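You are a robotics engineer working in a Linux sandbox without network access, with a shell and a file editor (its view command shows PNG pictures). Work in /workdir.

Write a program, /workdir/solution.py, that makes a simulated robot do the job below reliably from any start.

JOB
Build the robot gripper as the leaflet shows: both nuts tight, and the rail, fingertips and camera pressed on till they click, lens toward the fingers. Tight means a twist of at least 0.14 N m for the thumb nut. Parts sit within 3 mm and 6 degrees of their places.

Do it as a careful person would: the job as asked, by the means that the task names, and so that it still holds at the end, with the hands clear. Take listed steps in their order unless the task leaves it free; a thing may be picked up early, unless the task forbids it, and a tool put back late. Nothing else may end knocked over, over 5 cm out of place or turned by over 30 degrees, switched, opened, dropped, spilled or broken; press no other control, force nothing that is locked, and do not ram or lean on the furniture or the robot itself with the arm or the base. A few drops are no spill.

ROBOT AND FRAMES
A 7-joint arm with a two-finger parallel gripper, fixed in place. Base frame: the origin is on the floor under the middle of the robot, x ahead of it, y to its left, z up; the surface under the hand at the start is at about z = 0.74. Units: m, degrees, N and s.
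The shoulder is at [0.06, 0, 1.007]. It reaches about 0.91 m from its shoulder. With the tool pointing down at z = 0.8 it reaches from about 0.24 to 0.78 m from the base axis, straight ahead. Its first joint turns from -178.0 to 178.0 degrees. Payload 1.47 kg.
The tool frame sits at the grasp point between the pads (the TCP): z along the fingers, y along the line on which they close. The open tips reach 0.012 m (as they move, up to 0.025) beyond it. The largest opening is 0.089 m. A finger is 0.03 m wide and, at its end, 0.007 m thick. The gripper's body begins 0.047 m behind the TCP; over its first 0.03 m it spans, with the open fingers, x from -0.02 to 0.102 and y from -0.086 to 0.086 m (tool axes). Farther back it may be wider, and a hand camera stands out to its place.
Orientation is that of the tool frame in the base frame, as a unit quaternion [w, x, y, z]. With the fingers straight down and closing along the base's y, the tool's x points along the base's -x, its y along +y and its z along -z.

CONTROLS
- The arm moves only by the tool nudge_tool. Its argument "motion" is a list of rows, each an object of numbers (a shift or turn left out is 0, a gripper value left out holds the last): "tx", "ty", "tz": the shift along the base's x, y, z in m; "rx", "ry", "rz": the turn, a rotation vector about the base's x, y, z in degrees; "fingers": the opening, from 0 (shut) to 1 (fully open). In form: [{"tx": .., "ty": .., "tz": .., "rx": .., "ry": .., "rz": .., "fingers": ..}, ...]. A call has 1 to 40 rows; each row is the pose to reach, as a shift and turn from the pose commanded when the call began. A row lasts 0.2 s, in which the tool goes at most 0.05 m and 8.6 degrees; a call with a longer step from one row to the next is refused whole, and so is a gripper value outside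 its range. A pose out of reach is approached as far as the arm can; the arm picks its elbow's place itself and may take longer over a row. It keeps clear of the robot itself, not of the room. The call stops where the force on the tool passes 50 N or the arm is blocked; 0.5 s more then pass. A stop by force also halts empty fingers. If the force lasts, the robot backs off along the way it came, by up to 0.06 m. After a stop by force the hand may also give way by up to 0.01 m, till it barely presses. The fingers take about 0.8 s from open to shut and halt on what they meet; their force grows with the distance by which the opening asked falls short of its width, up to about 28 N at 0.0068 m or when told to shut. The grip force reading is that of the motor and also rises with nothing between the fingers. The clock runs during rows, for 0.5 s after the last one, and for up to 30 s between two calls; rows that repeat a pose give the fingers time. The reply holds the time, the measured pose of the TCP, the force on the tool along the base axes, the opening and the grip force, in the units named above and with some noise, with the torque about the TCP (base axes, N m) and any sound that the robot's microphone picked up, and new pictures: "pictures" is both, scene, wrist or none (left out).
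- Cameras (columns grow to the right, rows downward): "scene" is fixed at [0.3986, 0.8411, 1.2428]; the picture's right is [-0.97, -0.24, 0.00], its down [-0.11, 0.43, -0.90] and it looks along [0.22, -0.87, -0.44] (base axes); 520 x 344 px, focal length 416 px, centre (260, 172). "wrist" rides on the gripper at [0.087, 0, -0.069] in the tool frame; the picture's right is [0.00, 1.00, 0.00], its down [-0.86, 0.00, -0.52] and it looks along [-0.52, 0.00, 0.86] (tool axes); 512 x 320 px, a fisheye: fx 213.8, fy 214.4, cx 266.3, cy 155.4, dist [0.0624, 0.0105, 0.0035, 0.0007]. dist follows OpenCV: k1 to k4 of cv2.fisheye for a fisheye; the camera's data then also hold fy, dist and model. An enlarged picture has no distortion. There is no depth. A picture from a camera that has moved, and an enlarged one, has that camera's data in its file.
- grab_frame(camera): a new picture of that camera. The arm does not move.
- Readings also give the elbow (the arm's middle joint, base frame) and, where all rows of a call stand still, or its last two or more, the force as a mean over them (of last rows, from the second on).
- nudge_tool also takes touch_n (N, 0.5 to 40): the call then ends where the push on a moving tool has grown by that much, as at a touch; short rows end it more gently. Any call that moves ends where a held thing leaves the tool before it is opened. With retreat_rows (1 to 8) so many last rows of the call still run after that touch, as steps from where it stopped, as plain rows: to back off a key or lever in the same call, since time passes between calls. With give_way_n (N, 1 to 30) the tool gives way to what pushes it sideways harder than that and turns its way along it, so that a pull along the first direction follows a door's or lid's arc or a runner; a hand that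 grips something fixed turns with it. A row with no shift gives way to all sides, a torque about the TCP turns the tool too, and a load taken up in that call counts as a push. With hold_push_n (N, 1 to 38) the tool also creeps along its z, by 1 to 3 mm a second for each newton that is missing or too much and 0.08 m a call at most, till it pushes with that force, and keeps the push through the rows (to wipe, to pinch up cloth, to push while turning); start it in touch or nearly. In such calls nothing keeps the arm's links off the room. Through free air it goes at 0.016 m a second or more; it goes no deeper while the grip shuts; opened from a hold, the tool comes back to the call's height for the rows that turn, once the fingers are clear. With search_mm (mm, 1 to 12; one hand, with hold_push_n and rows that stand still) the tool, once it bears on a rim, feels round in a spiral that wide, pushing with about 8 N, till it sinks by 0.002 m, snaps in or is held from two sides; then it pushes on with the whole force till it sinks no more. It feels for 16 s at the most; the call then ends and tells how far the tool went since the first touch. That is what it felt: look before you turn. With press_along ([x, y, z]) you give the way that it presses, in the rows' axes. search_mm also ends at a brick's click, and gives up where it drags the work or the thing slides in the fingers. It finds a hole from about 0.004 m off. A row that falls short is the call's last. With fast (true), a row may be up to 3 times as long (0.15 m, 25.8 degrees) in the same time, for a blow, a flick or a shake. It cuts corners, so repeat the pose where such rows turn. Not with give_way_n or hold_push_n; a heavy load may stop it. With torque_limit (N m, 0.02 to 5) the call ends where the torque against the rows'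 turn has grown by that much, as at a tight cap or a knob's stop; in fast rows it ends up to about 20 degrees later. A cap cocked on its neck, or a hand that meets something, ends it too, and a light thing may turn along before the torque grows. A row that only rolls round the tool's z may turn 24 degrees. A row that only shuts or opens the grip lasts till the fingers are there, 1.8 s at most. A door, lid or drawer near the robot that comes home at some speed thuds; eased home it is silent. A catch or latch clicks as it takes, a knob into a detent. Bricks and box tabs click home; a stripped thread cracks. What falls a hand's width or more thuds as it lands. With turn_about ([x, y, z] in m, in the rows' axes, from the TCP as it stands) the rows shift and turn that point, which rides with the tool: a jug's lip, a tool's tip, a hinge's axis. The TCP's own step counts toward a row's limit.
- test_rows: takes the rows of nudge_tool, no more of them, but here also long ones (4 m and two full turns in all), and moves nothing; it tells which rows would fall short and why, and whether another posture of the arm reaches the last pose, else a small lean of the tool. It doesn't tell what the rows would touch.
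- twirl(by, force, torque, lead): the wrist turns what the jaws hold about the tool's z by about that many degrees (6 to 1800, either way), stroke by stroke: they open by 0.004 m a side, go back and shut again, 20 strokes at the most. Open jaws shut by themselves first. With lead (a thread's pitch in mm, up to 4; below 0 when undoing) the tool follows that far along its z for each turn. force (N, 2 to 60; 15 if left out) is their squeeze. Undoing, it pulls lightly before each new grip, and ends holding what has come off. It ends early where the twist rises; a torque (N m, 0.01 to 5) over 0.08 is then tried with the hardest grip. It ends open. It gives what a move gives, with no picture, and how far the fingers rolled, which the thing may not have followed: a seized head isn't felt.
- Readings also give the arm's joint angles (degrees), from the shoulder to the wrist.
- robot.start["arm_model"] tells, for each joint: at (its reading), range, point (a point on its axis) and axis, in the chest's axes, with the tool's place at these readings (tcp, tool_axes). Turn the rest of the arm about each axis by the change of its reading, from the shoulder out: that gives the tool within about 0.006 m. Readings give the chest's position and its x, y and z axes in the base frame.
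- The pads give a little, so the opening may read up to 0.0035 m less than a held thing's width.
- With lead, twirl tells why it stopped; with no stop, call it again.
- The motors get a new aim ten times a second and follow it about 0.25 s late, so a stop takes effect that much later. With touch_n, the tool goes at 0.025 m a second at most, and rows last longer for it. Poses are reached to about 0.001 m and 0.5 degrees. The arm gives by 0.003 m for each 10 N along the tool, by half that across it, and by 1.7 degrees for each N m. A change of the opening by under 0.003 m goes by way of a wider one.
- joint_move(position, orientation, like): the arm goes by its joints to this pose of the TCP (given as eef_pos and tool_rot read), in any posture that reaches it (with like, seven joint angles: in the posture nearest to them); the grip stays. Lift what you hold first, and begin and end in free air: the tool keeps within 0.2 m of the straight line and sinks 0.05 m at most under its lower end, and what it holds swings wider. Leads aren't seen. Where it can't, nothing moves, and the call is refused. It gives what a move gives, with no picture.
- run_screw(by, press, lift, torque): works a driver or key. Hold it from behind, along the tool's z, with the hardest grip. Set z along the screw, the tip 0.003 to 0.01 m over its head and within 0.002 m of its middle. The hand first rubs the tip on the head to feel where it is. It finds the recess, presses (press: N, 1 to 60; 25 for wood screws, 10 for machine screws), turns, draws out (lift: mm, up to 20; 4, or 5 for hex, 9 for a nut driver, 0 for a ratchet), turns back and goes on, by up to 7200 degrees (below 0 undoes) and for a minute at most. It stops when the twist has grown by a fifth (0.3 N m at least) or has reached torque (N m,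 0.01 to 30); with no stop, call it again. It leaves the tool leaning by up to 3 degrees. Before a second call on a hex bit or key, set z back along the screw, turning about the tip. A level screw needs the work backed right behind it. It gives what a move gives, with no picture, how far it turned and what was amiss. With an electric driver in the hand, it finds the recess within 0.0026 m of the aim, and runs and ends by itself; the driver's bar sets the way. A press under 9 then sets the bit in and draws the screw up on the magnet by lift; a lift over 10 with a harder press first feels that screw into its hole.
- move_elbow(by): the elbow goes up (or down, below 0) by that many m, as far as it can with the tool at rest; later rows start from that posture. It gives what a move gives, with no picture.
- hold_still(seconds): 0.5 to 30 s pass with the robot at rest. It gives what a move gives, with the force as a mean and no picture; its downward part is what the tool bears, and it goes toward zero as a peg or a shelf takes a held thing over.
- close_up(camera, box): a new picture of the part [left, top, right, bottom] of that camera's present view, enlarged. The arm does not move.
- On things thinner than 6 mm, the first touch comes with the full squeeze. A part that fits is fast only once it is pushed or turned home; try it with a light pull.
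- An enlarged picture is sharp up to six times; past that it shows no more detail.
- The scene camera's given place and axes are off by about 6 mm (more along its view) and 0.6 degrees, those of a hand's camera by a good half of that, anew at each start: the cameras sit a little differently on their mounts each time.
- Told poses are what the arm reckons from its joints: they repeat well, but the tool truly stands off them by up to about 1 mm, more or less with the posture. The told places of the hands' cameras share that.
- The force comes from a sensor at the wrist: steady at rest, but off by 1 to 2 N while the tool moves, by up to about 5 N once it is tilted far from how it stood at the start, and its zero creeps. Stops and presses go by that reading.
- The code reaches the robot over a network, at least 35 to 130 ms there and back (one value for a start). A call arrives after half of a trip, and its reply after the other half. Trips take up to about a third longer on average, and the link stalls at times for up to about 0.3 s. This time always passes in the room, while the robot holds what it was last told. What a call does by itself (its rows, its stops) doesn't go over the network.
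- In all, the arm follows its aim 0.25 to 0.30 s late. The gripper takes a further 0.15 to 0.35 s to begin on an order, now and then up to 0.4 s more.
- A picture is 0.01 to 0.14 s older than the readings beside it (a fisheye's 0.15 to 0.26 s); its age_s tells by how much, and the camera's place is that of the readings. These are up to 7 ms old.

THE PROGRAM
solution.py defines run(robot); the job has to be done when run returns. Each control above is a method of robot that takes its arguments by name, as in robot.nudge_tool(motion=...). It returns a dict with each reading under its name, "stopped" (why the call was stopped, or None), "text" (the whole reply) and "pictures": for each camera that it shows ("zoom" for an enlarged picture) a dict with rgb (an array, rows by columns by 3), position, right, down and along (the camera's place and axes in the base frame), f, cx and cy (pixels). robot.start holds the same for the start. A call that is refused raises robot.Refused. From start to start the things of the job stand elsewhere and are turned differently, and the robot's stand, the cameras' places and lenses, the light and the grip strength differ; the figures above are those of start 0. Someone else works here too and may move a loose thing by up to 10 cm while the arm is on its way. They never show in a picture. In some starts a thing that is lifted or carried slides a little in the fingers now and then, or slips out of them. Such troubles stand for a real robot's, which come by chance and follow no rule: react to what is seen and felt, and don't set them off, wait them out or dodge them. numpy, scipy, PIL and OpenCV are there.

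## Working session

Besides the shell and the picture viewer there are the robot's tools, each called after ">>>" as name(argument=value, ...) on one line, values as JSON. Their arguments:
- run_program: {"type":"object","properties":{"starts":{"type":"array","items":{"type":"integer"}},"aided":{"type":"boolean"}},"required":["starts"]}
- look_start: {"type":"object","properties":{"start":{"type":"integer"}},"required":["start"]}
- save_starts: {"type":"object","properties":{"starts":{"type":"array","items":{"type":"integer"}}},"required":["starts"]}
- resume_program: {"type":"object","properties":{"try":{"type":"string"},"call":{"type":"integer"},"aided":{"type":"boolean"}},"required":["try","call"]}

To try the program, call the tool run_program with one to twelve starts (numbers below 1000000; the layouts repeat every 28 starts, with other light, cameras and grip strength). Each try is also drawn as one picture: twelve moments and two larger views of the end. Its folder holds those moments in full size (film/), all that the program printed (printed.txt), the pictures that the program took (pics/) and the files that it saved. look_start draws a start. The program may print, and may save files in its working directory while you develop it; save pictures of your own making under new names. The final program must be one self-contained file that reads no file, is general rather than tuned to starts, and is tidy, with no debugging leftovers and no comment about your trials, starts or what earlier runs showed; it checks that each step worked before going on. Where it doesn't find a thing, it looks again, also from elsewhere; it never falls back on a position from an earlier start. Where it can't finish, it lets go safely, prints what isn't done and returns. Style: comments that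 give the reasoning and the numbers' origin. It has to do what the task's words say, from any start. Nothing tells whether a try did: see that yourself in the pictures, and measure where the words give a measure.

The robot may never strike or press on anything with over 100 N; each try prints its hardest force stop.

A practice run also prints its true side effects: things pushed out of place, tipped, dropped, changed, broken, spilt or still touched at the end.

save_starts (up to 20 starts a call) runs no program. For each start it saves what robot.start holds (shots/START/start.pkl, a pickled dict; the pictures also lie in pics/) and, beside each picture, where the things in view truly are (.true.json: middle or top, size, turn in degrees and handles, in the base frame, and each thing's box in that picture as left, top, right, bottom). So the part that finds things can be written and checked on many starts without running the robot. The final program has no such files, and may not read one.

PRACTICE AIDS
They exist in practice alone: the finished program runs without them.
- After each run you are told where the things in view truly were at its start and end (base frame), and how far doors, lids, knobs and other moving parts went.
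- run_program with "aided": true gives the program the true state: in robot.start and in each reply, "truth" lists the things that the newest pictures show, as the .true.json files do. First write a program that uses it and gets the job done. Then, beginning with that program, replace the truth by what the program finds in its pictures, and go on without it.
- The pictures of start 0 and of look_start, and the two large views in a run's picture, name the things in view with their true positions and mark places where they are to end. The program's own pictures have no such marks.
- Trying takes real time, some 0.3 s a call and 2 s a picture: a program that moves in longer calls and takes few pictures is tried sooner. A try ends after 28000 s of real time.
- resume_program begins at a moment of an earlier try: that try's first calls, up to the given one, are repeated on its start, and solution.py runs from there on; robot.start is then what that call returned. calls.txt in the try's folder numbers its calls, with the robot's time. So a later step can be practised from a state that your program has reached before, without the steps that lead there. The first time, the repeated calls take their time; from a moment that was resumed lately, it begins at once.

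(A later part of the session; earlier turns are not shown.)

>>> run_program(starts=[6,20,24,14,16,18,21,25])

```text
start 6: the program ran to its end; ended at 1222 s after 536 calls; force stops 0; side effects: none; picture: runs/020_start6/film.png
truly, at the start (base frame, m): mounting foot middle [0.371, 0.365, 0.755], turned 6.0 degrees; palm housing middle [0.241, 0.52, 0.758], turned -173.0 degrees; servo motor middle [0.276, 0.805, 0.767], turned 30.0 degrees; servo crank middle [0.324, 0.621, 0.75], turned 49.0 degrees; finger slider middle [0.474, 0.588, 0.754], turned 19.0 degrees; drive link middle [0.555, 0.457, 0.744], turned 147.0 degrees; gripper finger middle [0.631, 0.365, 0.75], turned -158.0 degrees; finger slider middle [0.538, 0.223, 0.754], turned 61.0 degrees; drive link middle [0.485, 0.524, 0.744], turned 43.0 degrees; gripper finger middle [0.718, 0.074, 0.75], turned -49.0 degrees; camera post middle [0.744, 0.407, 0.791], turned -49.0 degrees; thumb nut middle [0.298, 0.7, 0.747], turned -6.0 degrees; thumb nut middle [0.55, 0.396, 0.747], turned -22.0 degrees; slide rail middle [0.423, 0.729, 0.748], turned -38.0 degrees; rubber fingertip middle [0.597, 0.304, 0.756], turned -55.0 degrees; rubber fingertip middle [0.5, 0.452, 0.756], turned -23.0 degrees
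truly, at the end (base frame, m): mounting foot middle [0.371, 0.365, 0.755], turned 6.0 degrees; palm housing middle [0.37, 0.379, 0.774], turned 6.0 degrees; servo motor middle [0.372, 0.364, 0.789], turned -174.0 degrees; servo crank middle [0.372, 0.364, 0.813], turned 6.0 degrees; finger slider middle [0.312, 0.357, 0.816], turned -174.0 degrees; drive link middle [0.351, 0.348, 0.816], turned 174.0 degrees; gripper finger middle [0.308, 0.357, 0.854], turned -174.0 degrees; finger slider middle [0.433, 0.37, 0.816], turned 5.0 degrees; drive link middle [0.393, 0.379, 0.816], turned -8.0 degrees; gripper finger middle [0.436, 0.37, 0.854], turned 5.0 degrees; camera post middle [0.367, 0.416, 0.809], turned 6.0 degrees; thumb nut middle [0.298, 0.7, 0.747], turned -6.0 degrees; thumb nut middle [0.55, 0.396, 0.747], turned -22.0 degrees; slide rail middle [0.372, 0.364, 0.8], turned 6.0 degrees; rubber fingertip middle [0.317, 0.358, 0.894], turned -176.0 degrees; rubber fingertip middle [0.427, 0.369, 0.894], turned 5.0 degrees
plan 6 ['crank', 'first link', 'first fingertip']
At the housing: the housing left the fingers.
At the servo: the servo left the fingers.
DROP crank 98
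At the crank: dropped on purpose.
DROP first link 12
At the first link: dropped on purpose.
DROP first fingertip 19
At the first fingertip: dropped on purpose.
The gripper is built.

start 20: the program ran to its end; ended at 1205 s after 520 calls; force stops 0; side effects: none; picture: runs/020_start20/film.png
truly, at the start (base frame, m): mounting foot middle [0.526, -0.001, 0.755], turned 85.0 degrees; palm housing middle [0.689, 0.208, 0.758], turned 124.0 degrees; servo motor middle [0.533, 0.266, 0.767], turned -154.0 degrees; servo crank middle [0.53, 0.147, 0.75], turned 161.0 degrees; finger slider middle [0.782, 0.051, 0.754], turned 114.0 degrees; drive link middle [0.671, 0.056, 0.744], turned -27.0 degrees; gripper finger middle [0.614, -0.336, 0.75], turned 5.0 degrees; finger slider middle [0.491, -0.304, 0.754], turned -19.0 degrees; drive link middle [0.857, -0.101, 0.744], turned -153.0 degrees; gripper finger middle [0.697, -0.055, 0.75], turned -2.0 degrees; camera post middle [0.832, -0.33, 0.791], turned -78.0 degrees; thumb nut middle [0.721, 0.429, 0.747], turned 44.0 degrees; thumb nut middle [0.662, 0.328, 0.747], turned 67.0 degrees; slide rail middle [0.854, 0.19, 0.748], turned -96.0 degrees; rubber fingertip middle [0.642, -0.206, 0.756], turned 102.0 degrees; rubber fingertip middle [0.463, -0.128, 0.756], turned -175.0 degrees
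truly, at the end (base frame, m): mounting foot middle [0.526, -0.001, 0.755], turned 85.0 degrees; palm housing middle [0.542, -0.003, 0.774], turned -96.0 degrees; servo motor middle [0.527, -0.001, 0.789], turned 84.0 degrees; servo crank middle [0.527, -0.001, 0.813], turned 83.0 degrees; finger slider middle [0.533, 0.06, 0.816], turned 84.0 degrees; drive link middle [0.538, -0.025, 0.816], turned 70.0 degrees; gripper finger middle [0.534, 0.063, 0.854], turned 84.0 degrees; finger slider middle [0.52, -0.062, 0.816], turned -96.0 degrees; drive link middle [0.517, 0.023, 0.816], turned -109.0 degrees; gripper finger middle [0.52, -0.065, 0.854], turned -96.0 degrees; camera post middle [0.578, -0.007, 0.809], turned -96.0 degrees; thumb nut middle [0.721, 0.429, 0.747], turned 44.0 degrees; thumb nut middle [0.662, 0.328, 0.747], turned 67.0 degrees; slide rail middle [0.526, -0.001, 0.8], turned -96.0 degrees; rubber fingertip middle [0.521, -0.056, 0.894], turned 83.0 degrees; rubber fingertip middle [0.533, 0.054, 0.894], turned -96.0 degrees
plan 20 ['servo', 'first slider', 'first finger', 'camera']
DROP servo 87
At the servo: dropped on purpose.
At the first slider: the slider lies otherwise than it seemed.
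DROP first slider 13
At the first slider: dropped on purpose.
DROP first finger 31
At the first finger: dropped on purpose.
DROP camera 68
At the camera: dropped on purpose.
The gripper is built.

start 24: the program ran to its end; ended at 819 s after 373 calls; force stops 0; side effects: none; picture: runs/020_start24/film.png
truly, at the start (base frame, m): mounting foot middle [0.575, 0.305, 0.755], turned -90.0 degrees; palm housing middle [0.504, 0.589, 0.758], turned 50.0 degrees; servo motor middle [0.629, 0.608, 0.767], turned 142.0 degrees; servo crank middle [0.624, 0.451, 0.75], turned 135.0 degrees; finger slider middle [0.714, 0.342, 0.754], turned -123.0 degrees; drive link middle [0.599, -0.124, 0.744], turned -122.0 degrees; gripper finger middle [0.486, 0.043, 0.75], turned -64.0 degrees; finger slider middle [0.437, 0.255, 0.754], turned -98.0 degrees; drive link middle [0.52, 0.117, 0.744], turned -44.0 degrees; gripper finger middle [0.748, 0.091, 0.75], turned -154.0 degrees; camera post middle [0.733, 0.022, 0.791], turned -66.0 degrees; thumb nut middle [0.544, 0.455, 0.747], turned 109.0 degrees; thumb nut middle [0.425, 0.395, 0.747], turned 118.0 degrees; slide rail middle [0.739, 0.519, 0.748], turned 98.0 degrees; rubber fingertip middle [0.725, 0.218, 0.756], turned 103.0 degrees; rubber fingertip middle [0.571, -0.016, 0.756], turned -80.0 degrees
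truly, at the end (base frame, m): mounting foot middle [0.575, 0.305, 0.755], turned -90.0 degrees; palm housing middle [0.589, 0.306, 0.774], turned -90.0 degrees; servo motor middle [0.574, 0.305, 0.789], turned 90.0 degrees; servo crank middle [0.575, 0.305, 0.813], turned 90.0 degrees; finger slider middle [0.574, 0.245, 0.816], turned -90.0 degrees; drive link middle [0.561, 0.328, 0.816], turned 79.0 degrees; gripper finger middle [0.574, 0.37, 0.854], turned 90.0 degrees; finger slider middle [0.574, 0.367, 0.816], turned 90.0 degrees; drive link middle [0.588, 0.283, 0.816], turned 77.0 degrees; gripper finger middle [0.575, 0.241, 0.854], turned -90.0 degrees; camera post middle [0.626, 0.306, 0.809], turned -90.0 degrees; thumb nut middle [0.541, 0.456, 0.747], turned 109.0 degrees; thumb nut middle [0.425, 0.395, 0.747], turned 118.0 degrees; slide rail middle [0.574, 0.305, 0.8], turned 90.0 degrees; rubber fingertip middle [0.574, 0.361, 0.894], turned 91.0 degrees; rubber fingertip middle [0.575, 0.25, 0.894], turned -91.0 degrees
plan 24 ['rail', 'second link', 'post']
At the housing: the housing left the fingers.
At the rail: the rail does not sit in the fingers as it should.
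While setting a part down: the rail does not sit in the fingers as it should.
DROP rail 80
At the rail: dropped on purpose.
DROP second link 80
At the second link: dropped on purpose.
DROP post 97
At the post: dropped on purpose.
The gripper is built.

start 14: the program ran to its end; ended at 2753 s after 937 calls; force stops 0; side effects: none; picture: runs/020_start14/film.png
truly, at the start (base frame, m): mounting foot middle [0.514, 0.034, 0.755], turned -180.0 degrees; palm housing middle [0.655, 0.452, 0.758], turned 23.0 degrees; servo motor middle [0.726, 0.338, 0.767], turned 80.0 degrees; servo crank middle [0.506, 0.187, 0.75], turned 163.0 degrees; finger slider middle [0.646, 0.132, 0.754], turned 180.0 degrees; drive link middle [0.47, -0.228, 0.744], turned 171.0 degrees; gripper finger middle [0.505, -0.128, 0.75], turned -103.0 degrees; finger slider middle [0.704, -0.001, 0.754], turned 126.0 degrees; drive link middle [0.627, -0.055, 0.744], turned -85.0 degrees; gripper finger middle [0.773, -0.011, 0.75], turned 166.0 degrees; camera post middle [0.714, -0.273, 0.791], turned -98.0 degrees; thumb nut middle [0.821, 0.369, 0.747], turned -14.0 degrees; thumb nut middle [0.492, 0.276, 0.747], turned -163.0 degrees; slide rail middle [0.726, 0.152, 0.748], turned -81.0 degrees; rubber fingertip middle [0.642, -0.128, 0.756], turned -16.0 degrees; rubber fingertip middle [0.639, -0.252, 0.756], turned -117.0 degrees
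truly, at the end (base frame, m): mounting foot middle [0.514, 0.034, 0.755], turned -180.0 degrees; palm housing middle [0.514, 0.05, 0.774], turned 0.0 degrees; servo motor middle [0.513, 0.036, 0.816], turned 0.0 degrees; servo crank middle [0.514, 0.039, 0.84], turned -180.0 degrees; finger slider middle [0.455, 0.034, 0.816], turned 180.0 degrees; drive link middle [0.536, 0.06, 0.839], turned -174.0 degrees; gripper finger middle [0.578, 0.035, 0.854], turned 0.0 degrees; finger slider middle [0.575, 0.035, 0.816], turned 0.0 degrees; drive link middle [0.492, 0.029, 0.842], turned -20.0 degrees; gripper finger middle [0.451, 0.034, 0.854], turned 180.0 degrees; camera post middle [0.514, 0.087, 0.809], turned 0.0 degrees; thumb nut middle [0.576, 0.034, 0.769], turned -115.0 degrees; thumb nut middle [0.538, 0.216, 0.751], turned -56.0 degrees; slide rail middle [0.514, 0.034, 0.8], turned 180.0 degrees; rubber fingertip middle [0.569, 0.035, 0.894], turned -1.0 degrees; rubber fingertip middle [0.46, 0.034, 0.894], turned 179.0 degrees
plan 14 ['housing', 'first nut', 'second slider', 'second fingertip']
DROP housing 75
At the housing: dropped on purpose.
At the first nut: the nut left the fingers.
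At the servo: the servo is not where it was.
DROP second slider 48
At the second slider: dropped on purpose.
At the second finger: the finger left the fingers.
DROP second fingertip 73
At the second fingertip: dropped on purpose.
At the second fingertip: no fingertip is to be found.
At the second fingertip: no fingertip is to be found.
At the last look: not to be seen in place: crank, first link, second link.
At the crank: no crank is to be found.
At the crank: no crank is to be found.
At the crank: no crank is to be found.
At the crank: no crank is to be found.
At the crank: no crank is to be found.
At the crank: no crank is to be found.
At the crank: no crank is to be found.
At the crank: there is no way to take the crank.
At the crank: there is no way to take the crank.
At the crank: there is no way to take the crank.
At the crank: there is no way to take the crank.
At the crank: there is no way to take the crank.
At the crank: there is no way to take the crank.
At the crank: there is no way to take the crank.
At the crank: there is no way to take the crank.
Not done: crank, first link, second link, the last look.

start 16: the program ran to its end; ended at 807 s after 314 calls; force stops 0; side effects: none; picture: runs/020_start16/film.png
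truly, at the start (base frame, m): mounting foot middle [0.62, -0.158, 0.755], turned -95.0 degrees; palm housing middle [0.388, 0.06, 0.758], turned 33.0 degrees; servo motor middle [0.676, 0.298, 0.767], turned 39.0 degrees; servo crank middle [0.594, 0.244, 0.75], turned 121.0 degrees; finger slider middle [0.64, -0.488, 0.754], turned 14.0 degrees; drive link middle [0.48, -0.223, 0.744], turned 145.0 degrees; gripper finger middle [0.404, -0.083, 0.75], turned 59.0 degrees; finger slider middle [0.5, -0.365, 0.754], turned 150.0 degrees; drive link middle [0.585, -0.353, 0.744], turned -44.0 degrees; gripper finger middle [0.623, -0.563, 0.75], turned -111.0 degrees; camera post middle [0.756, -0.344, 0.791], turned -90.0 degrees; thumb nut middle [0.395, 0.219, 0.747], turned 139.0 degrees; thumb nut middle [0.662, 0.195, 0.747], turned -68.0 degrees; slide rail middle [0.631, 0.049, 0.748], turned 91.0 degrees; rubber fingertip middle [0.653, -0.297, 0.756], turned -99.0 degrees; rubber fingertip middle [0.715, -0.053, 0.756], turned -120.0 degrees
truly, at the end (base frame, m): mounting foot middle [0.62, -0.158, 0.755], turned -95.0 degrees; palm housing middle [0.636, -0.158, 0.774], turned -95.0 degrees; servo motor middle [0.621, -0.157, 0.789], turned 84.0 degrees; servo crank middle [0.62, -0.158, 0.813], turned 84.0 degrees; finger slider middle [0.628, -0.098, 0.816], turned 83.0 degrees; drive link middle [0.631, -0.182, 0.816], turned -109.0 degrees; gripper finger middle [0.629, -0.094, 0.854], turned 83.0 degrees; finger slider middle [0.613, -0.218, 0.816], turned -97.0 degrees; drive link middle [0.611, -0.134, 0.816], turned 70.0 degrees; gripper finger middle [0.613, -0.222, 0.854], turned -97.0 degrees; camera post middle [0.673, -0.162, 0.809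], turned -95.0 degrees; thumb nut middle [0.619, -0.056, 0.747], turned -72.0 degrees; thumb nut middle [0.625, -0.096, 0.769], turned -117.0 degrees; slide rail middle [0.621, -0.157, 0.8], turned -97.0 degrees; rubber fingertip middle [0.628, -0.103, 0.894], turned -98.0 degrees; rubber fingertip middle [0.614, -0.213, 0.894], turned -99.0 degrees
plan 16 ['second nut', 'crank', 'second finger']
DROP second nut 24
At the second nut: dropped on purpose.
At the crank: the crank left the fingers.
At the second finger: the finger lies otherwise than it seemed.
DROP second finger 96
At the second finger: dropped on purpose.
The gripper is built.

start 18: the program ran to its end; ended at 1717 s after 762 calls; force stops 0; side effects: none; picture: runs/020_start18/film.png
truly, at the start (base frame, m): mounting foot middle [0.473, -0.09, 0.755], turned 139.0 degrees; palm housing middle [0.535, 0.226, 0.758], turned -129.0 degrees; servo motor middle [0.836, 0.227, 0.767], turned 30.0 degrees; servo crank middle [0.513, 0.397, 0.75], turned -78.0 degrees; finger slider middle [0.421, -0.377, 0.754], turned -135.0 degrees; drive link middle [0.409, -0.291, 0.744], turned 99.0 degrees; gripper finger middle [0.69, -0.287, 0.75], turned 180.0 degrees; finger slider middle [0.623, -0.157, 0.754], turned 170.0 degrees; drive link middle [0.628, -0.425, 0.744], turned -178.0 degrees; gripper finger middle [0.739, -0.407, 0.75], turned -119.0 degrees; camera post middle [0.792, -0.31, 0.791], turned -90.0 degrees; thumb nut middle [0.644, 0.285, 0.747], turned -131.0 degrees; thumb nut middle [0.644, 0.15, 0.747], turned -160.0 degrees; slide rail middle [0.728, 0.071, 0.748], turned -77.0 degrees; rubber fingertip middle [0.63, -0.243, 0.756], turned -36.0 degrees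; rubber fingertip middle [0.632, -0.094, 0.756], turned 84.0 degrees
truly, at the end (base frame, m): mounting foot middle [0.473, -0.09, 0.755], turned 139.0 degrees; palm housing middle [0.483, -0.079, 0.774], turned -41.0 degrees; servo motor middle [0.473, -0.09, 0.789], turned -42.0 degrees; servo crank middle [0.473, -0.09, 0.813], turned -41.0 degrees; finger slider middle [0.397, -0.241, 0.755], turned 70.0 degrees; drive link middle [0.548, -0.037, 0.744], turned 101.0 degrees; gripper finger middle [0.428, -0.046, 0.854], turned 136.0 degrees; finger slider middle [0.43, -0.049, 0.816], turned 136.0 degrees; drive link middle [0.572, -0.057, 0.744], turned 94.0 degrees; gripper finger middle [0.435, -0.251, 0.754], turned 68.0 degrees; camera post middle [0.792, -0.31, 0.791], turned -90.0 degrees; thumb nut middle [0.644, 0.285, 0.747], turned -131.0 degrees; thumb nut middle [0.644, 0.15, 0.747], turned -160.0 degrees; slide rail middle [0.473, -0.09, 0.8], turned -44.0 degrees; rubber fingertip middle [0.469, -0.273, 0.753], turned 68.0 degrees; rubber fingertip middle [0.636, -0.073, 0.749], turned -4.0 degrees
plan 18 ['servo', 'crank', 'first link', 'first finger']
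DROP servo 94
At the servo: dropped on purpose.
At the crank: the crank left the fingers.
DROP first link 34
At the first link: dropped on purpose.
DROP first finger 28
At the first finger: dropped on purpose.
At the second finger: the finger met something where it was to be set down.
At the second finger: the finger left the fingers.
At the second fingertip: the fingertip is not where it was.
At the second fingertip: the fingers stopped short of the fingertip.
At the second fingertip: not to be seen in place: crank, first finger, first fingertip, first link, first slider, second link.
At the first slider: the slider is not where it was.
At the first slider: the slider is not where it was.
At the first slider: the slider does not sit in the fingers as it should.
While setting a part down: the slider does not sit in the fingers as it should.
At the first slider: the slider does not sit in the fingers as it should.
While setting a part down: the slider does not sit in the fingers as it should.
At the first slider: the slider is not where it was.
At the first slider: the slider does not sit in the fingers as it should.
While setting a part down: the slider does not sit in the fingers as it should.
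At the first slider: the slider does not sit in the fingers as it should.
While setting a part down: the slider does not sit in the fingers as it should.
At the first slider: the slider does not sit in the fingers as it should.
While setting a part down: the slider does not sit in the fingers as it should.
At the first slider: the slider does not sit in the fingers as it should.
While setting a part down: the slider does not sit in the fingers as it should.
At the first slider: the slider does not sit in the fingers as it should.
While setting a part down: the slider does not sit in the fingers as it should.
At the first slider: the slider does not sit in the fingers as it should.
While setting a part down: the slider does not sit in the fingers as it should.
At the first slider: the slider does not sit in the fingers as it should.
While setting a part down: the slider does not sit in the fingers as it should.
Not done: first slider, first link, second link, first finger, first fingertip, second fingertip, post, camera, the last look.

start 21: the program ran to its end; ended at 1651 s after 628 calls; force stops 0; side effects: none; picture: runs/020_start21/film.png
truly, at the start (base frame, m): mounting foot middle [0.575, -0.095, 0.755], turned -90.0 degrees; palm housing middle [0.523, 0.093, 0.758], turned 150.0 degrees; servo motor middle [0.659, 0.323, 0.767], turned -35.0 degrees; servo crank middle [0.642, 0.254, 0.75], turned -116.0 degrees; finger slider middle [0.722, -0.43, 0.754], turned -129.0 degrees; drive link middle [0.401, -0.018, 0.744], turned -116.0 degrees; gripper finger middle [0.409, -0.293, 0.75], turned 76.0 degrees; finger slider middle [0.599, -0.31, 0.754], turned 83.0 degrees; drive link middle [0.441, -0.538, 0.744], turned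 -37.0 degrees; gripper finger middle [0.441, -0.118, 0.75], turned -19.0 degrees; camera post middle [0.74, -0.347, 0.791], turned -90.0 degrees; thumb nut middle [0.585, -0.233, 0.747], turned 53.0 degrees; thumb nut middle [0.674, -0.092, 0.747], turned 11.0 degrees; slide rail middle [0.685, 0.116, 0.748], turned -113.0 degrees; rubber fingertip middle [0.736, -0.089, 0.756], turned 32.0 degrees; rubber fingertip middle [0.549, -0.417, 0.756], turned 140.0 degrees
truly, at the end (base frame, m): mounting foot middle [0.575, -0.095, 0.755], turned -90.0 degrees; palm housing middle [0.591, -0.095, 0.774], turned -90.0 degrees; servo motor middle [0.576, -0.095, 0.789], turned -90.0 degrees; servo crank middle [0.576, -0.095, 0.813], turned -91.0 degrees; finger slider middle [0.575, -0.035, 0.816], turned 89.0 degrees; drive link middle [0.562, -0.073, 0.816], turned -102.0 degrees; gripper finger middle [0.443, -0.399, 0.792], turned -29.0 degrees; finger slider middle [0.44, -0.397, 0.754], turned -29.0 degrees; drive link middle [0.607, -0.132, 0.774], turned 76.0 degrees; gripper finger middle [0.576, -0.032, 0.854], turned 89.0 degrees; camera post middle [0.699, -0.215, 0.748], turned 0.0 degrees; thumb nut middle [0.575, -0.157, 0.769], turned 45.0 degrees; thumb nut middle [0.769, -0.127, 0.751], turned -3.0 degrees; slide rail middle [0.575, -0.095, 0.8], turned -90.0 degrees; rubber fingertip middle [0.435, -0.394, 0.832], turned 148.0 degrees; rubber fingertip middle [0.575, -0.04, 0.894], turned 89.0 degrees
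plan 21 ['first nut', 'rail', 'first slider', 'post']
DROP first nut 66
At the first nut: dropped on purpose.
DROP rail 35
At the rail: dropped on purpose.
At the crank: the fingers did not close on the crank.
At the crank: the crank is not where it was.
DROP first slider 84
At the first slider: dropped on purpose.
At the first link: the link lies otherwise than it seemed.
DROP post 61
At the post: dropped on purpose.
At the post: the post is not where it was.
At the post: not to be seen in place: first finger, first fingertip, first link, first slider.
At the first slider: the slider does not sit in the fingers as it should.
While setting a part down: the slider does not sit in the fingers as it should.
At the first slider: the slider is not where it was.
At the first slider: the slider is not where it was.
At the first slider: the slider is not where it was.
At the first slider: the slider is not where it was.
At the first slider: the slider is not where it was.
At the first slider: the slider is not where it was.
At the first slider: the fingers stopped short of the slider.
At the first slider: the slider is not where it was.
At the first slider: the fingers stopped short of the slider.
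At the first slider: the arm fell short of its goal.
Not done: first slider, first link, first finger, first fingertip, post, camera, the last look.

start 25: the program ran to its end; ended at 543 s after 224 calls; force stops 0; side effects: none; picture: runs/020_start25/film.png
truly, at the start (base frame, m): mounting foot middle [0.422, -0.028, 0.755], turned 91.0 degrees; palm housing middle [0.47, 0.189, 0.758], turned 38.0 degrees; servo motor middle [0.76, 0.358, 0.767], turned 150.0 degrees; servo crank middle [0.663, 0.326, 0.75], turned 138.0 degrees; finger slider middle [0.386, -0.223, 0.754], turned 144.0 degrees; drive link middle [0.638, -0.309, 0.744], turned -172.0 degrees; gripper finger middle [0.612, -0.138, 0.75], turned -164.0 degrees; finger slider middle [0.593, -0.06, 0.754], turned -175.0 degrees; drive link middle [0.776, -0.384, 0.744], turned 157.0 degrees; gripper finger middle [0.546, -0.381, 0.75], turned -26.0 degrees; camera post middle [0.747, -0.296, 0.791], turned -93.0 degrees; thumb nut middle [0.638, 0.138, 0.747], turned 56.0 degrees; thumb nut middle [0.7, 0.052, 0.747], turned -55.0 degrees; slide rail middle [0.737, 0.189, 0.748], turned 79.0 degrees; rubber fingertip middle [0.495, -0.193, 0.756], turned 75.0 degrees; rubber fingertip middle [0.549, -0.19, 0.756], turned -102.0 degrees
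truly, at the end (base frame, m): mounting foot middle [0.422, -0.028, 0.755], turned 91.0 degrees; palm housing middle [0.437, -0.027, 0.774], turned -89.0 degrees; servo motor middle [0.422, -0.027, 0.789], turned 91.0 degrees; servo crank middle [0.422, -0.027, 0.813], turned 90.0 degrees; finger slider middle [0.423, -0.088, 0.816], turned -89.0 degrees; drive link middle [0.435, -0.05, 0.816], turned -101.0 degrees; gripper finger middle [0.612, -0.138, 0.75], turned -164.0 degrees; finger slider middle [0.421, 0.034, 0.816], turned 91.0 degrees; drive link middle [0.456, -0.055, 0.763], turned -158.0 degrees; gripper finger middle [0.546, -0.381, 0.75], turned -26.0 degrees; camera post middle [0.747, -0.296, 0.791], turned -93.0 degrees; thumb nut middle [0.638, 0.138, 0.747], turned 56.0 degrees; thumb nut middle [0.7, 0.052, 0.747], turned -55.0 degrees; slide rail middle [0.422, -0.027, 0.8], turned -89.0 degrees; rubber fingertip middle [0.42, -0.199, 0.756], turned 60.0 degrees; rubber fingertip middle [0.519, -0.179, 0.756], turned -112.0 degrees
plan 25 ['crank', 'second link', 'second finger', 'camera']
DROP crank 86
At the crank: dropped on purpose.
DROP second link 53
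At the second link: dropped on purpose.
At the second link: the fingers did not close on the link.
At the second link: the link is not where it was.
At the second link: there is no way to take the link.
At the second link: there is no way to take the link.
At the second link: there is no way to take the link.
At the second link: there is no way to take the link.
At the second link: there is no way to take the link.
At the second link: there is no way to take the link.
At the second link: there is no way to take the link.
At the second link: there is no way to take the link.
At the second link: there is no way to take the link.
At the second link: there is no way to take the link.
Not done: second link, first finger, second finger, first fingertip, second fingertip, post, camera, the last look.
```

```bash
cd /workdir; cat dev/tr.sh; grep -n '^==\|^!!' runs/020_start14/trace.txt | head -60
```

```text
#!/bin/bash
# tr.sh RUN 'from' 'to' : compact trace
sed -n "/== $2/,/== ${3:-zzzz}/p" /workdir/runs/$1/trace.txt | sed -E 's/ spread\[[^]]*\]//; s/ +/ /g; s/\[ /[/g; s/ \]/]/g; s/-0\. /0 /g; s/([0-9])\. /\1 /g; s/([0-9])\.\]/\1]/g' | sed -E 's/it sank and bears again, or is held from two sides/SANK/; s/the tool went since the first touch/since/; s/hold_push_n/push/' | cut -c1-${W:-220}
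1:!! plan 14 ['housing', 'first nut', 'second slider', 'second fingertip'] (call 0)
11:== housing  try 0 (call 17) cpu 6
18:!! DROP housing 75 (call 22)
21:!! At the housing: dropped on purpose. (call 24)
35:== housing  try 1 (call 38) cpu 24
55:== first nut  try 0 (call 50) cpu 25
62:!! At the first nut: the nut left the fingers. (call 55)
76:== first nut  try 1 (call 68) cpu 33
95:== first nut  try 2 (call 78) cpu 39
129:== servo  try 0 (call 97) cpu 46
133:!! At the servo: the servo is not where it was. (call 99)
147:== servo  try 1 (call 112) cpu 55
161:== servo  try 2 (call 122) cpu 57
180:== rail  try 0 (call 133) cpu 58
200:== crank  try 0 (call 145) cpu 60
220:== first slider  try 0 (call 157) cpu 61
239:== second slider  try 0 (call 168) cpu 63
247:!! DROP second slider 48 (call 174)
250:!! At the second slider: dropped on purpose. (call 176)
273:== second slider  try 1 (call 193) cpu 71
293:== first link  try 0 (call 205) cpu 72
313:== second link  try 0 (call 216) cpu 73
333:== first finger  try 0 (call 227) cpu 74
357:== second finger  try 0 (call 238) cpu 76
373:== second finger  try 1 (call 250) cpu 77
386:!! At the second finger: the finger left the fingers. (call 256)
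413:== second finger  try 2 (call 270) cpu 86
438:== first fingertip  try 0 (call 282) cpu 88
495:== second fingertip  try 0 (call 296) cpu 91
503:!! DROP second fingertip 73 (call 302)
506:!! At the second fingertip: dropped on purpose. (call 304)
580:== second fingertip  try 1 (call 357) cpu 147
581:!! At the second fingertip: no fingertip is to be found. (call 357)
639:== second fingertip  try 2 (call 407) cpu 201
640:!! At the second fingertip: no fingertip is to be found. (call 407)
667:== second fingertip  try 3 (call 421) cpu 212
682:== second fingertip  try 4 (call 432) cpu 213
701:== second fingertip  try 5 (call 442) cpu 214
749:== post  try 0 (call 456) cpu 216
793:== camera  try 0 (call 469) cpu 218
1091:!! At the last look: not to be seen in place: crank, first link, second link. (call 501)
1162:== crank  try 1 (call 571) cpu 306
1163:!! At the crank: no crank is to be found. (call 571)
1220:== crank  try 2 (call 620) cpu 350
1221:!! At the crank: no crank is to be found. (call 620)
1278:== crank  try 3 (call 671) cpu 400
1279:!! At the crank: no crank is to be found. (call 671)
1338:== crank  try 4 (call 724) cpu 450
1339:!! At the crank: no crank is to be found. (call 724)
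1396:== crank  try 5 (call 775) cpu 509
1397:!! At the crank: no crank is to be found. (call 775)
1458:== crank  try 6 (call 830) cpu 562
1459:!! At the crank: no crank is to be found. (call 830)
1517:== crank  try 7 (call 879) cpu 612
1518:!! At the crank: no crank is to be found. (call 879)
1563:== crank  try 8 (call 914) cpu 649
1565:!! At the crank: there is no way to take the crank. (call 914)
1583:== crank  try 9 (call 917) cpu 688
1585:!! At the crank: there is no way to take the crank. (call 917)
1603:== crank  try 10 (call 920) cpu 726
```

```bash
cd /workdir && sed -n '500,720p' runs/020_start14/trace.txt | grep -v 'move_elbow\|^     j' | grep -v '^  #.* f1.00 .*gap8[89]' | cut -c1-200 | sed -E 's/ +/ /g' | head -120
```

```text
 #300 t778 14r d[ 5. -2.1 -54.8] touch_n=4 -> went[ 5.6 -1.9 -54.5] z781.6 F[0.2 0.6 0.6] gap26.5
 #301 t779 1r d[0. 0. 0.] f0.00 -> went[0.2 0.4 0.6] z782.2 F[-0.1 1.8 2. ] gap18.1
 #302 t783 18r d[-132.8 243.6 145.2] -> went[-133.5 243.3 144.5] z926.7 F[0.1 0.3 0.1] gap18.1
!! DROP second fingertip 73 (call 302)
 #303 t785 1r d[0. 0. 0.] f0.43 -> went[ 0. -0.1 0.1] z926.8 F[0.2 0.4 0.2] gap38.1 {'heard': 'thud'}
 #304 t786 3r d[-0.2 -0.1 30. ] -> went[ 0.2 -0.2 30.3] z957.1 F[0.3 0.4 0.1] gap38.1
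!! At the second fingertip: dropped on purpose. (call 304)
 detect(1 scans): new []; missing ['fingertip']
 detect(2 scans): new []; missing ['fingertip']
 examine fingertip reach 0.11 v94-97: share 0.58 at [504.94 -6.19 900.31] up [0. 0.02 1. ] flat
 detect(3 scans): new []; missing ['fingertip']
 detect(3 scans): new []; missing ['fingertip']
 detect(3 scans): new []; missing ['fingertip']
 detect(3 scans): new []; missing ['fingertip']
 examine fingertip reach 0.11 v102-105: share 0.5 at [504.61 -7.26 760.05] up [ 0.09 -0.21 -0.97] flat
 detect(3 scans): new []; missing ['fingertip']
 detect(3 scans): new []; missing ['fingertip']
 detect(3 scans): new []; missing ['fingertip']
 detect(3 scans): new []; missing ['fingertip']
 detect(3 scans): new []; missing ['fingertip']
 detect(3 scans): new []; missing ['fingertip']
 examine fingertip reach 0.11 v112-115: share 0.3 at [687.52 -61.89 739.7 ] up [-0.13 0.88 -0.45] flat
 inspect all
 wide v116 build: share 0.73 n1051 d[ 0. -0.9 -0.9] r[ 0. 0. -0.1]
 fit v116 foot: share 0.94 n152 d[-0.1 0. -0. ] r[0. 0. 0.1]
 fit v116 housing: share 0.90 n90 d[-0.5 0.1 0. ] r[ 0. -0. -0.2]
 fit v116 nut: share 0.00 n0 d[0. 0. 0.] r[0. 0. 0.]
 fit v116 nut: share 0.00 n0 d[0. 0. 0.] r[0. 0. 0.]
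 fit v116 servo: share 0.82 n45 d[-0.2 0.2 0. ] r[-0.1 0.1 -0.2]
 fit v116 rail: share 0.86 n198 d[-0. -0. 0.] r[-0. -0. -0.]
 fit v116 crank: share 0.84 n87 d[-0.3 0.2 0. ] r[-0. -0. 0.1]
 fit v116 slider: share 0.83 n66 d[0.7 0. 0. ] r[ 0. -0. -0.3]
 fit v116 slider: share 0.88 n139 d[-0.4 -0.2 0. ] r[-0. -0. 0.9]
 fit v116 link: share 0.71 n85 d[0.9 0.7 0. ] r[-0. -0. -2.1]
 fit v116 link: share 0.67 n82 d[-0.7 -0.2 0. ] r[-0. -0. 0.]
 fit v116 link: share 0.87 n108 d[-0.3 -0.1 0. ] r[0. 0. 0.]
 fit v116 finger: share 0.95 n47 d[ 1.8 -0.5 0. ] r[-0.7 -1.9 -0.2]
 fit v116 finger: share 0.86 n124 d[-0. 0. 0.] r[ 0.1 -0.3 0.3]
 fit v116 fingertip: share 0.96 n100 d[-0.3 -0.2 0. ] r[-0.4 -2.5 -0.3]
 fit v116 foot: share 0.95 n154 d[-0. 0. -0.] r[0. 0. 0.]
 fit v116 housing: share 0.89 n90 d[-0.1 0. 0. ] r[ 0. -0. -0.2]
 fit v116 servo: share 0.84 n45 d[-0. 0. 0.] r[-0.1 0.1 -0.1]
 fit v116 rail: share 0.85 n191 d[-0. 0. 0.] r[-0. -0. 0.]
 fit v116 crank: share 0.83 n89 d[-0.1 0. 0. ] r[-0. -0. -0.3]
 fit v116 slider: share 0.85 n67 d[ 0. -0. 0.] r[ 0. -0. -0.]
 fit v116 slider: share 0.88 n139 d[-0. -0. 0.] r[-0. -0. 0.]
 fit v116 link: share 0.70 n85 d[0. 0.1 0. ] r[-0. -0. -0.2]
 fit v116 link: share 0.67 n82 d[-0.7 -0.2 0. ] r[-0. 0. -0.]
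 fit v116 link: share 0.84 n105 d[0. 0. 0.] r[ 0. 0. -0.]
 fit v116 finger: share 0.98 n52 d[ 0.1 -0.1 -0. ] r[-0.1 -0.2 0.1]
 fit v116 finger: share 0.86 n121 d[0. 0. 0.] r[ 0. -0. 0.]
 fit v116 fingertip: share 0.97 n97 d[ 0. -0. 0.] r[-0.1 -0.2 0.2]
== second fingertip try 1 (call 357) cpu 147
!! At the second fingertip: no fingertip is to be found. (call 357)
 detect(1 scans): new []; missing ['fingertip']
 detect(2 scans): new []; missing ['fingertip']
 examine fingertip reach 0.11 v119-122: share 0.57 at [504.94 -6.19 900.31] up [0. 0.02 1. ] flat
 detect(3 scans): new []; missing ['fingertip']
 detect(3 scans): new []; missing ['fingertip']
 detect(3 scans): new []; missing ['fingertip']
 detect(3 scans): new []; missing ['fingertip']
 examine fingertip reach 0.11 v127-130: share 0.6 at [497.78 -5.44 765.29] up [-0.06 0.33 -0.94] flat
 detect(3 scans): new []; missing ['fingertip']
 detect(3 scans): new []; missing ['fingertip']
 detect(3 scans): new []; missing ['fingertip']
 detect(3 scans): new []; missing ['fingertip']
 detect(3 scans): new []; missing ['fingertip']
 detect(3 scans): new []; missing ['fingertip']
 examine fingertip reach 0.11 v137-140: share 0.34 at [691.84 -61.49 726.82] up [-0.55 -0.23 -0.8 ] flat
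 inspect all
 wide v141 build: share 0.85 n1215 d[-0.2 0.1 -0.7] r[-0. -0. 0.]
 fit v141 foot: share 0.93 n150 d[-0.1 -0. -0. ] r[ 0. 0. -0.]
 fit v141 housing: share 0.89 n89 d[-0. -0. 0.] r[ 0. -0. -0.1]
 fit v141 servo: share 0.84 n44 d[-0. 0. 0.] r[-0.1 0.1 -0.2]
 fit v141 rail: share 0.83 n187 d[ 0. -0. 0.] r[-0. -0. -0.]
 fit v141 crank: share 0.73 n77 d[-0.1 -0.1 0. ] r[ 0. -0. -0.3]
 fit v141 crank: share 0.77 n82 d[-0.1 -0.1 -0. ] r[0. 0. 0.5]
 fit v141 slider: share 0.78 n62 d[ 0.1 -0. 0. ] r[ 0. -0. 0.1]
 fit v141 slider: share 0.76 n83 d[ 0.6 0.5 -0. ] r[-0. -0. -0.]
 fit v141 slider: share 0.88 n138 d[-0. -0. 0.] r[-0. 0. -0.]
 fit v141 link: share 0.74 n89 d[0.1 0. 0. ] r[-0. 0. -0.1]
 fit v141 link: share 0.69 n84 d[-0.5 -0.2 0. ] r[-0. 0. -0.1]
 fit v141 link: share 0.85 n108 d[ 0. -0. 0.] r[ 0. 0. -0.1]
 fit v141 finger: share 0.92 n49 d[-0.1 -0. -0. ] r[-0. 0.1 0.3]
 fit v141 finger: share 0.86 n120 d[-0. 0. -0.] r[ 0.1 -0. -0.1]
 fit v141 fingertip: share 0.98 n97 d[-0. 0. 0.] r[-0.1 -0. 0.1]
== second fingertip try 2 (call 407) cpu 201
!! At the second fingertip: no fingertip is to be found. (call 407)
 detect(1 scans): new []; missing ['fingertip']
 detect(2 scans): new []; missing ['fingertip']
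 examine fingertip reach 0.11 v144-147: share 0.84 at [498.46 -2.27 764.68] up [-1. -0. -0.] flat
 inspect all
 wide v148 build: share 0.86 n1230 d[ 0.5 -0.3 -0.5] r[ 0. -0. 0.]
 fit v148 foot: share 0.92 n149 d[ 0. 0. -0.] r[ 0. 0. -0.]
 fit v148 housing: share 0.89 n89 d[-0. -0. 0.] r[ 0. -0. -0.1]
 fit v148 servo: share 0.84 n45 d[-0. -0. 0.] r[-0. 0.1 0. ]
 fit v148 rail: share 0.86 n202 d[-0. -0. -0.] r[ 0. -0. -0.]
 fit v148 crank: share 0.78 n85 d[ 0. 0. -0.] r[0. 0. 0.2]
 fit v148 crank: share 0.78 n82 d[-0.1 -0. -0. ] r[ 0. -0. 0.7]
 fit v148 slider: share 0.84 n66 d[0.1 0.2 0. ] r[-0. -0. 0.4]
 fit v148 slider: share 0.86 n136 d[ 0. -0. 0.] r[-0. 0. 0.]
 fit v148 link: share 0.76 n92 d[ 0. 0. -0.] r[-0. 0. -0.2]
 fit v148 link: share 0.66 n80 d[-0.6 -0.2 0. ] r[-0. 0. -0.2]
 fit v148 link: share 0.85 n107 d[-0. -0. 0.] r[0. 0. 0.1]
 fit v148 finger: share 0.94 n50 d[-0.1 -0. -0. ] r[-0. 0.1 -0.1]
 fit v148 finger: share 0.86 n120 d[-0. -0. -0.] r[-0. 0. 0.1]
 fit v148 fingertip: share 0.98 n97 d[-0. -0. 0.] r[ 0. -0.1 -0. ]
== second fingertip try 3 (call 421) cpu 212
 take fingertip cost18.8 w32 lean15 tcp[ 21.39 -18.15 15.75]
 #422 t1108 23r d[ -13.6 -38.4 -142.1] f0.46 -> went[ -13.4 -39. -141.8] z839.6 F[-0.2 0.5 0.6] gap40.8
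 wide v149 fingertip: share 0.92 n90 d[-0.1 0.8 0. ] r[-0. 0. -0.5]
 #424 t1112 14r d[ -0.9 13.5 -53.2] touch_n=4 -> went[ -1.3 14.5 -53.3] z786.3 F[0. 0.6 1. ] gap40.8
 #425 t1113 1r d[0. 0. 0.] f0.00 -> went[ 0.2 -0.2 0.2] z786.5 F[0.6 0.4 0.9] gap32.1
 #426 t1116 12r d[ 0.1 0.2 33.3] touch_n=15 -> went[-0.5 -0.1 32.2] z818.7 F[-0.3 0.5 -0.8] gap32.1
 set_down 
 #427 t1122 26r d[ 13.3 -86.8 -34.6] -> went[ 13.9 -87.3 -34. ] z784.7 F[-0.2 0. 0.1] gap32.1
 fit v150 fingertip: share 0.93 n79 d[0.4 0.2 0.1] r[ 0.3 -0.7 0.1]
 wide v150 fingertip: share 1.00 n80 d[-0.2 0.1 1.2] r[ 0.3 -2.2 0.1]
 #429 t1124 6r d[ -0.7 -0.1 -10.7] touch_n=3 -> went[ -0.6 0.1 -10.8] z773.9 F[ 0.3 0.3 -0.5] gap32.1
 #430 t1127 19r d[ -0.1 0.1 -11. ] touch_n=2 -> went[-0.1 0.2 -3.1] z770.8 F[0.4 0.2 0.6] gap32.1 STOP row 9: touch
```

View /workdir/runs/020_start14/film.png

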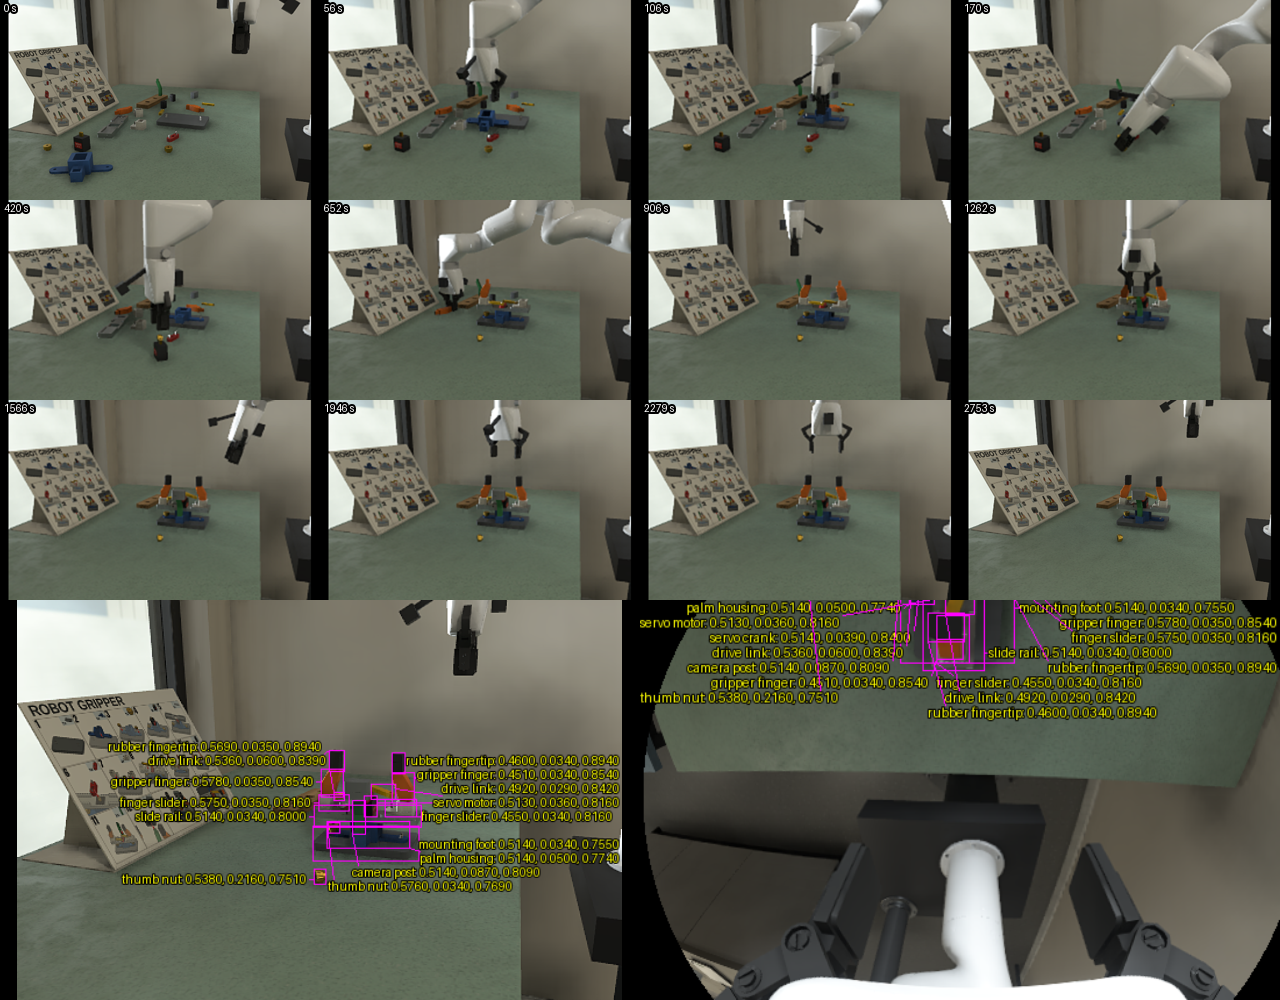

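```bash
cd /workdir && sed -n '749,900p' runs/020_start14/trace.txt | grep -v 'move_elbow\|^     j' | grep -v '^  fit v.* \(foot\|housing\|nut\|slider\|link\|finger\|fingertip\|rail\):' | sed -E 's/ +/ /g'| cut -c1-190  | head -80; grep -n "heard" runs/020_start14/trace.txt | sed -E 's/ +/ /g' | cut -c1-170
```

```text
== post try 0 (call 456) cpu 216
 take post cost0.8 w16 lean5 tcp[-0. 9.01 90.49]
 #457 t1180 12r d[ 245.8 -305. -59.2] f0.28 -> went[ 245.5 -305.7 -60. ] z888.7 F[0.4 0.6 0.1] gap25.1
 wide v157 post: share 0.99 n119 d[0.8 0.2 0. ] r[ 0.1 -0.4 -1.5]
 #459 t1183 14r d[ 5.3 -0.4 -54.6] touch_n=4 -> went[ 5.1 0. -54.3] z834.4 F[0.2 0.5 0.3] gap25.1
 #460 t1185 1r d[0. 0. 0.] f0.00 -> went[0.1 0.1 0.3] z834.7 F[0.2 0.5 0.6] gap15.9
 #461 t1186 6r d[ 0. 0. 15.3] touch_n=15 -> went[-0.1 0.3 14.9] z849.6 F[ 0.1 0.4 -0.1] gap15.9
 put_in post 
 #462 t1192 22r d[-201.2 359.6 30. ] -> went[-201.1 359.2 29.5] z879.1 F[0.2 0.5 0.4] gap15.9
 wide v158 build: share 0.76 n540 d[-0.7 0. -0.5] r[-0. -0. -0.2]
 fit v158 post: share 1.00 n124 d[-0. 0. -0.] r[-0. -0.7 0.1]
 wide v158 post: share 1.00 n124 d[ 0.3 0. -0.4] r[-0. -0.8 0.1]
 #464 t1193 2r d[-0.7 0.3 -3.9] -> went[-0.2 0.1 -3.3] z875.8 F[0.1 0.8 0. ] gap15.9
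 #465 t1195 22r d[ -0.1 0.1 -27. ] touch_n=4 -> went[-0.3 0.3 -5.9] z869.9 F[-0.2 0.3 0.8] gap15.9 STOP row 8: touch
 #466 t1199 3r d[0. 0. 0.] hold_push_n=9 search_mm=3 -> went[ 0.5 0.5 -17.3] z852.6 F[-0.1 0.9 1. ] gap15.9 STOP row 3: it sank and bears again, or is held from two sides {'the tool went sin
 #467 t1200 1r d[0. 0. 0.] f0.28 -> went[-0.1 0. 0. ] z852.6 F[0. 0.7 0.3] gap24.8
 #468 t1201 3r d[ 0.2 -3. 34.9] -> went[ 0.7 -3.1 35.2] z887.8 F[ 0.4 0.3 -0.1] gap24.8
 inspect post
 wide v159 build: share 0.69 n724 d[-0.1 -0.3 -0.7] r[-0. -0. 0.]
 fit v159 servo: share 0.36 n25 d[-0.1 0.2 -0. ] r[0. 0. 0.4]
 fit v159 servo: share 0.36 n25 d[-0.1 0.1 0. ] r[0. 0. 0.9]
 fit v159 crank: share 0.40 n41 d[-0.1 -0.1 0. ] r[ 0. 0. -0.9]
 fit v159 crank: share 0.42 n43 d[-0.1 -0.2 0. ] r[ 0. 0. -0.3]
 fit v159 post: share 0.85 n95 d[-0.1 0.3 0. ] r[-0.3 0.1 0.1]
 fit v159 post: share 0.86 n96 d[-0. 0.2 0. ] r[0.1 0. 0. ]
== camera try 0 (call 469) cpu 218
 take camera cost0.7 w42 lean0 tcp[-0. -0. 33.92]
 #471 t1208 18r d[ 40.8 -429.6 -58.7] f0.57 -> went[ 40.4 -429.3 -58.4] z829.2 F[0.3 0.7 0.3] gap50.8
 wide v160 camera: share 0.90 n145 d[ 0.1 -0.1 -0. ] r[ 0. 0. -1.]
 #473 t1211 14r d[ 0.2 0.1 -55.1] touch_n=4 -> went[ 0.2 -0.1 -55.9] z773.3 F[-0.2 0.6 0.1] gap50.8
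 #474 t1213 1r d[0. 0. 0.] f0.00 -> went[ 0.1 -0.2 0.4] z773.7 F[0.1 0.6 0.1] gap42.1
 put_in camera 
 #475 t1217 18r d[-42.2 438.3 125. ] -> went[-42. 439.3 124.7] z898.4 F[ 0.2 0.5 -0.1] gap42.1
 wide v161 build: share 0.68 n129 d[-0. -0.2 -1.1] r[-0. -0. -0.1]
 fit v161 servo: share 0.00 n0 d[0. 0. 0.] r[0. 0. 0.]
 fit v161 servo: share 0.00 n0 d[0. 0. 0.] r[0. 0. 0.]
 fit v161 crank: share 0.00 n0 d[0. 0. 0.] r[0. 0. 0.]
 fit v161 crank: share 0.00 n0 d[0. 0. 0.] r[0. 0. 0.]
 fit v161 post: share 0.75 n85 d[ 0. -0.1 -0. ] r[-0.1 0. 0.4]
 fit v161 post: share 0.76 n85 d[-0. -0. -0.] r[-0.6 0.1 0.4]
 fit v161 camera: share 0.94 n138 d[ 0.2 -0. 0. ] r[-0.1 -0.7 -0. ]
 wide v161 camera: share 0.93 n137 d[0.1 0. 0.2] r[-0.1 -0.9 -0.3]
 fit v161 post: share 0.75 n82 d[ 0. 0. -0.] r[-0.9 -0. -0.1]
 fit v161 post: share 0.76 n85 d[-0. -0. -0.] r[-0.6 0.1 0.4]
 #477 t1219 2r d[-0.2 -0.3 -4. ] -> went[-0.9 -1.4 -3.7] z894.7 F[0.1 0.2 0.1] gap42.1
 #478 t1221 17r d[ 0.2 0.1 -21. ] touch_n=4 -> went[ 0.6 0.2 -5.7] z889.0 F[0.2 0.8 1.2] gap42.1 STOP row 8: touch
 #479 t1238 3r d[0. 0. 0.] hold_push_n=12 search_mm=3 -> went[ 0.6 -1.1 -0.2] z888.8 F[0.6 1.3 7.8] gap42.1 {'the tool went since the first touch': [-0.0007, -0.002, 0.0]}
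 #480 t1240 4r d[ 0.5 -0.8 9.8] touch_n=20 -> went[-1.3 -1.6 5. ] z893.8 F[-0.1 0.8 -0.1] gap42.1
 #481 t1241 2r d[0. 0. 5.] touch_n=20 -> went[0.3 0.1 5.4] z899.2 F[ 0. 0.3 -0.1] gap42.1
 wide v162 build: share 0.67 n131 d[ 0.1 0.9 -1.3] r[0. 0. 0.1]
 fit v162 servo: share 0.00 n0 d[0. 0. 0.] r[0. 0. 0.]
 fit v162 servo: share 0.00 n0 d[0. 0. 0.] r[0. 0. 0.]
 fit v162 crank: share 0.00 n0 d[0. 0. 0.] r[0. 0. 0.]
 fit v162 crank: share 0.00 n0 d[0. 0. 0.] r[0. 0. 0.]
 fit v162 post: share 0.68 n75 d[-0.2 0. -0. ] r[0. 0.1 0. ]
 fit v162 post: share 0.69 n76 d[-0.2 0. -0. ] r[-0.5 0.1 0.3]
 fit v162 camera: share 0.91 n145 d[-0. 0. -0.] r[-0. 0.1 -0.1]
 wide v162 camera: share 0.91 n145 d[ 0. 0. -0.] r[-0.1 0.2 -0.2]
 fit v162 post: share 0.71 n78 d[-0.2 -0. -0. ] r[-0. 0.1 0.2]
 fit v162 post: share 0.69 n76 d[-0.2 0. -0. ] r[-0.5 0.1 0.3]
 #483 t1242 2r d[ 0.9 2.8 -4.3] -> went[-0.1 2.7 -5. ] z894.2 F[0.1 0.1 0.1] gap42.1
 #484 t1244 17r d[ 0.2 -0. -20.9] touch_n=4 -> went[ 0.8 0.3 -5.2] z889.0 F[0.1 0.8 0.5] gap42.1 STOP row 8: touch
 #485 t1262 3r d[0. 0. 0.] hold_push_n=12 search_mm=4 -> went[ 0.6 0.1 -0.5] z888.5 F[-0.4 1. 8.2] gap42.1 {'the tool went since the first touch': [-0.0001, -0.0003, -0.0002]}
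 #486 t1263 4r d[0.4 0.1 9.8] touch_n=20 -> went[-1.3 -0.2 5. ] z893.5 F[ 0.4 0.5 -0.1] gap42.1
 #487 t1264 2r d[0. 0. 5.3] touch_n=20 -> went[ 0. -0.1 5.2] z898.7 F[ 0.3 0.5 -0.3] gap42.1
 wide v163 build: share 0.68 n133 d[-0. -0.1 -0.8] r[ 0. -0. -0.7]
 fit v163 servo: share 0.00 n0 d[0. 0. 0.] r[0. 0. 0.]
 fit v163 servo: share 0.00 n0 d[0. 0. 0.] r[0. 0. 0.]
 fit v163 crank: share 0.00 n0 d[0. 0. 0.] r[0. 0. 0.]
 fit v163 crank: share 0.00 n0 d[0. 0. 0.] r[0. 0. 0.]
194: #142 t460 16r d[ -0. 0. -19.1] touch_n=4 -> went[ -0.1 0. -15.3] z817.1 F[ 1. 0.6 -4.4] gap46.7 STOP row 14: touch {'heard': 'snap'}
469: #293 t766 3r d[0. 0. 0.] hold_push_n=12 search_mm=3 -> went[ 0.3 -0.6 -5.3] z914.0 F[-0.2 0.3 1.8] gap24.0 STOP row 3: it sank and bears again, or is held from two s
504: #303 t785 1r d[0. 0. 0.] f0.43 -> went[ 0. -0.1 0.1] z926.8 F[0.2 0.4 0.2] gap38.1 {'heard': 'thud'}
743: #453 t1172 3r d[0. 0. 0.] hold_push_n=12 search_mm=3 -> went[ 0.8 -0.3 -5.9] z914.1 F[-0.6 0.8 1.8] gap24.0 STOP row 3: it sank and bears again, or is held from two 
913: #490 t1270 17r d[ -0.1 -0. -21. ] touch_n=4 -> went[ -0.4 0.5 -17.4] z877.4 F[-0.7 2.2 1.2] gap42.1 STOP row 17: touch {'heard': 'snap'}
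```

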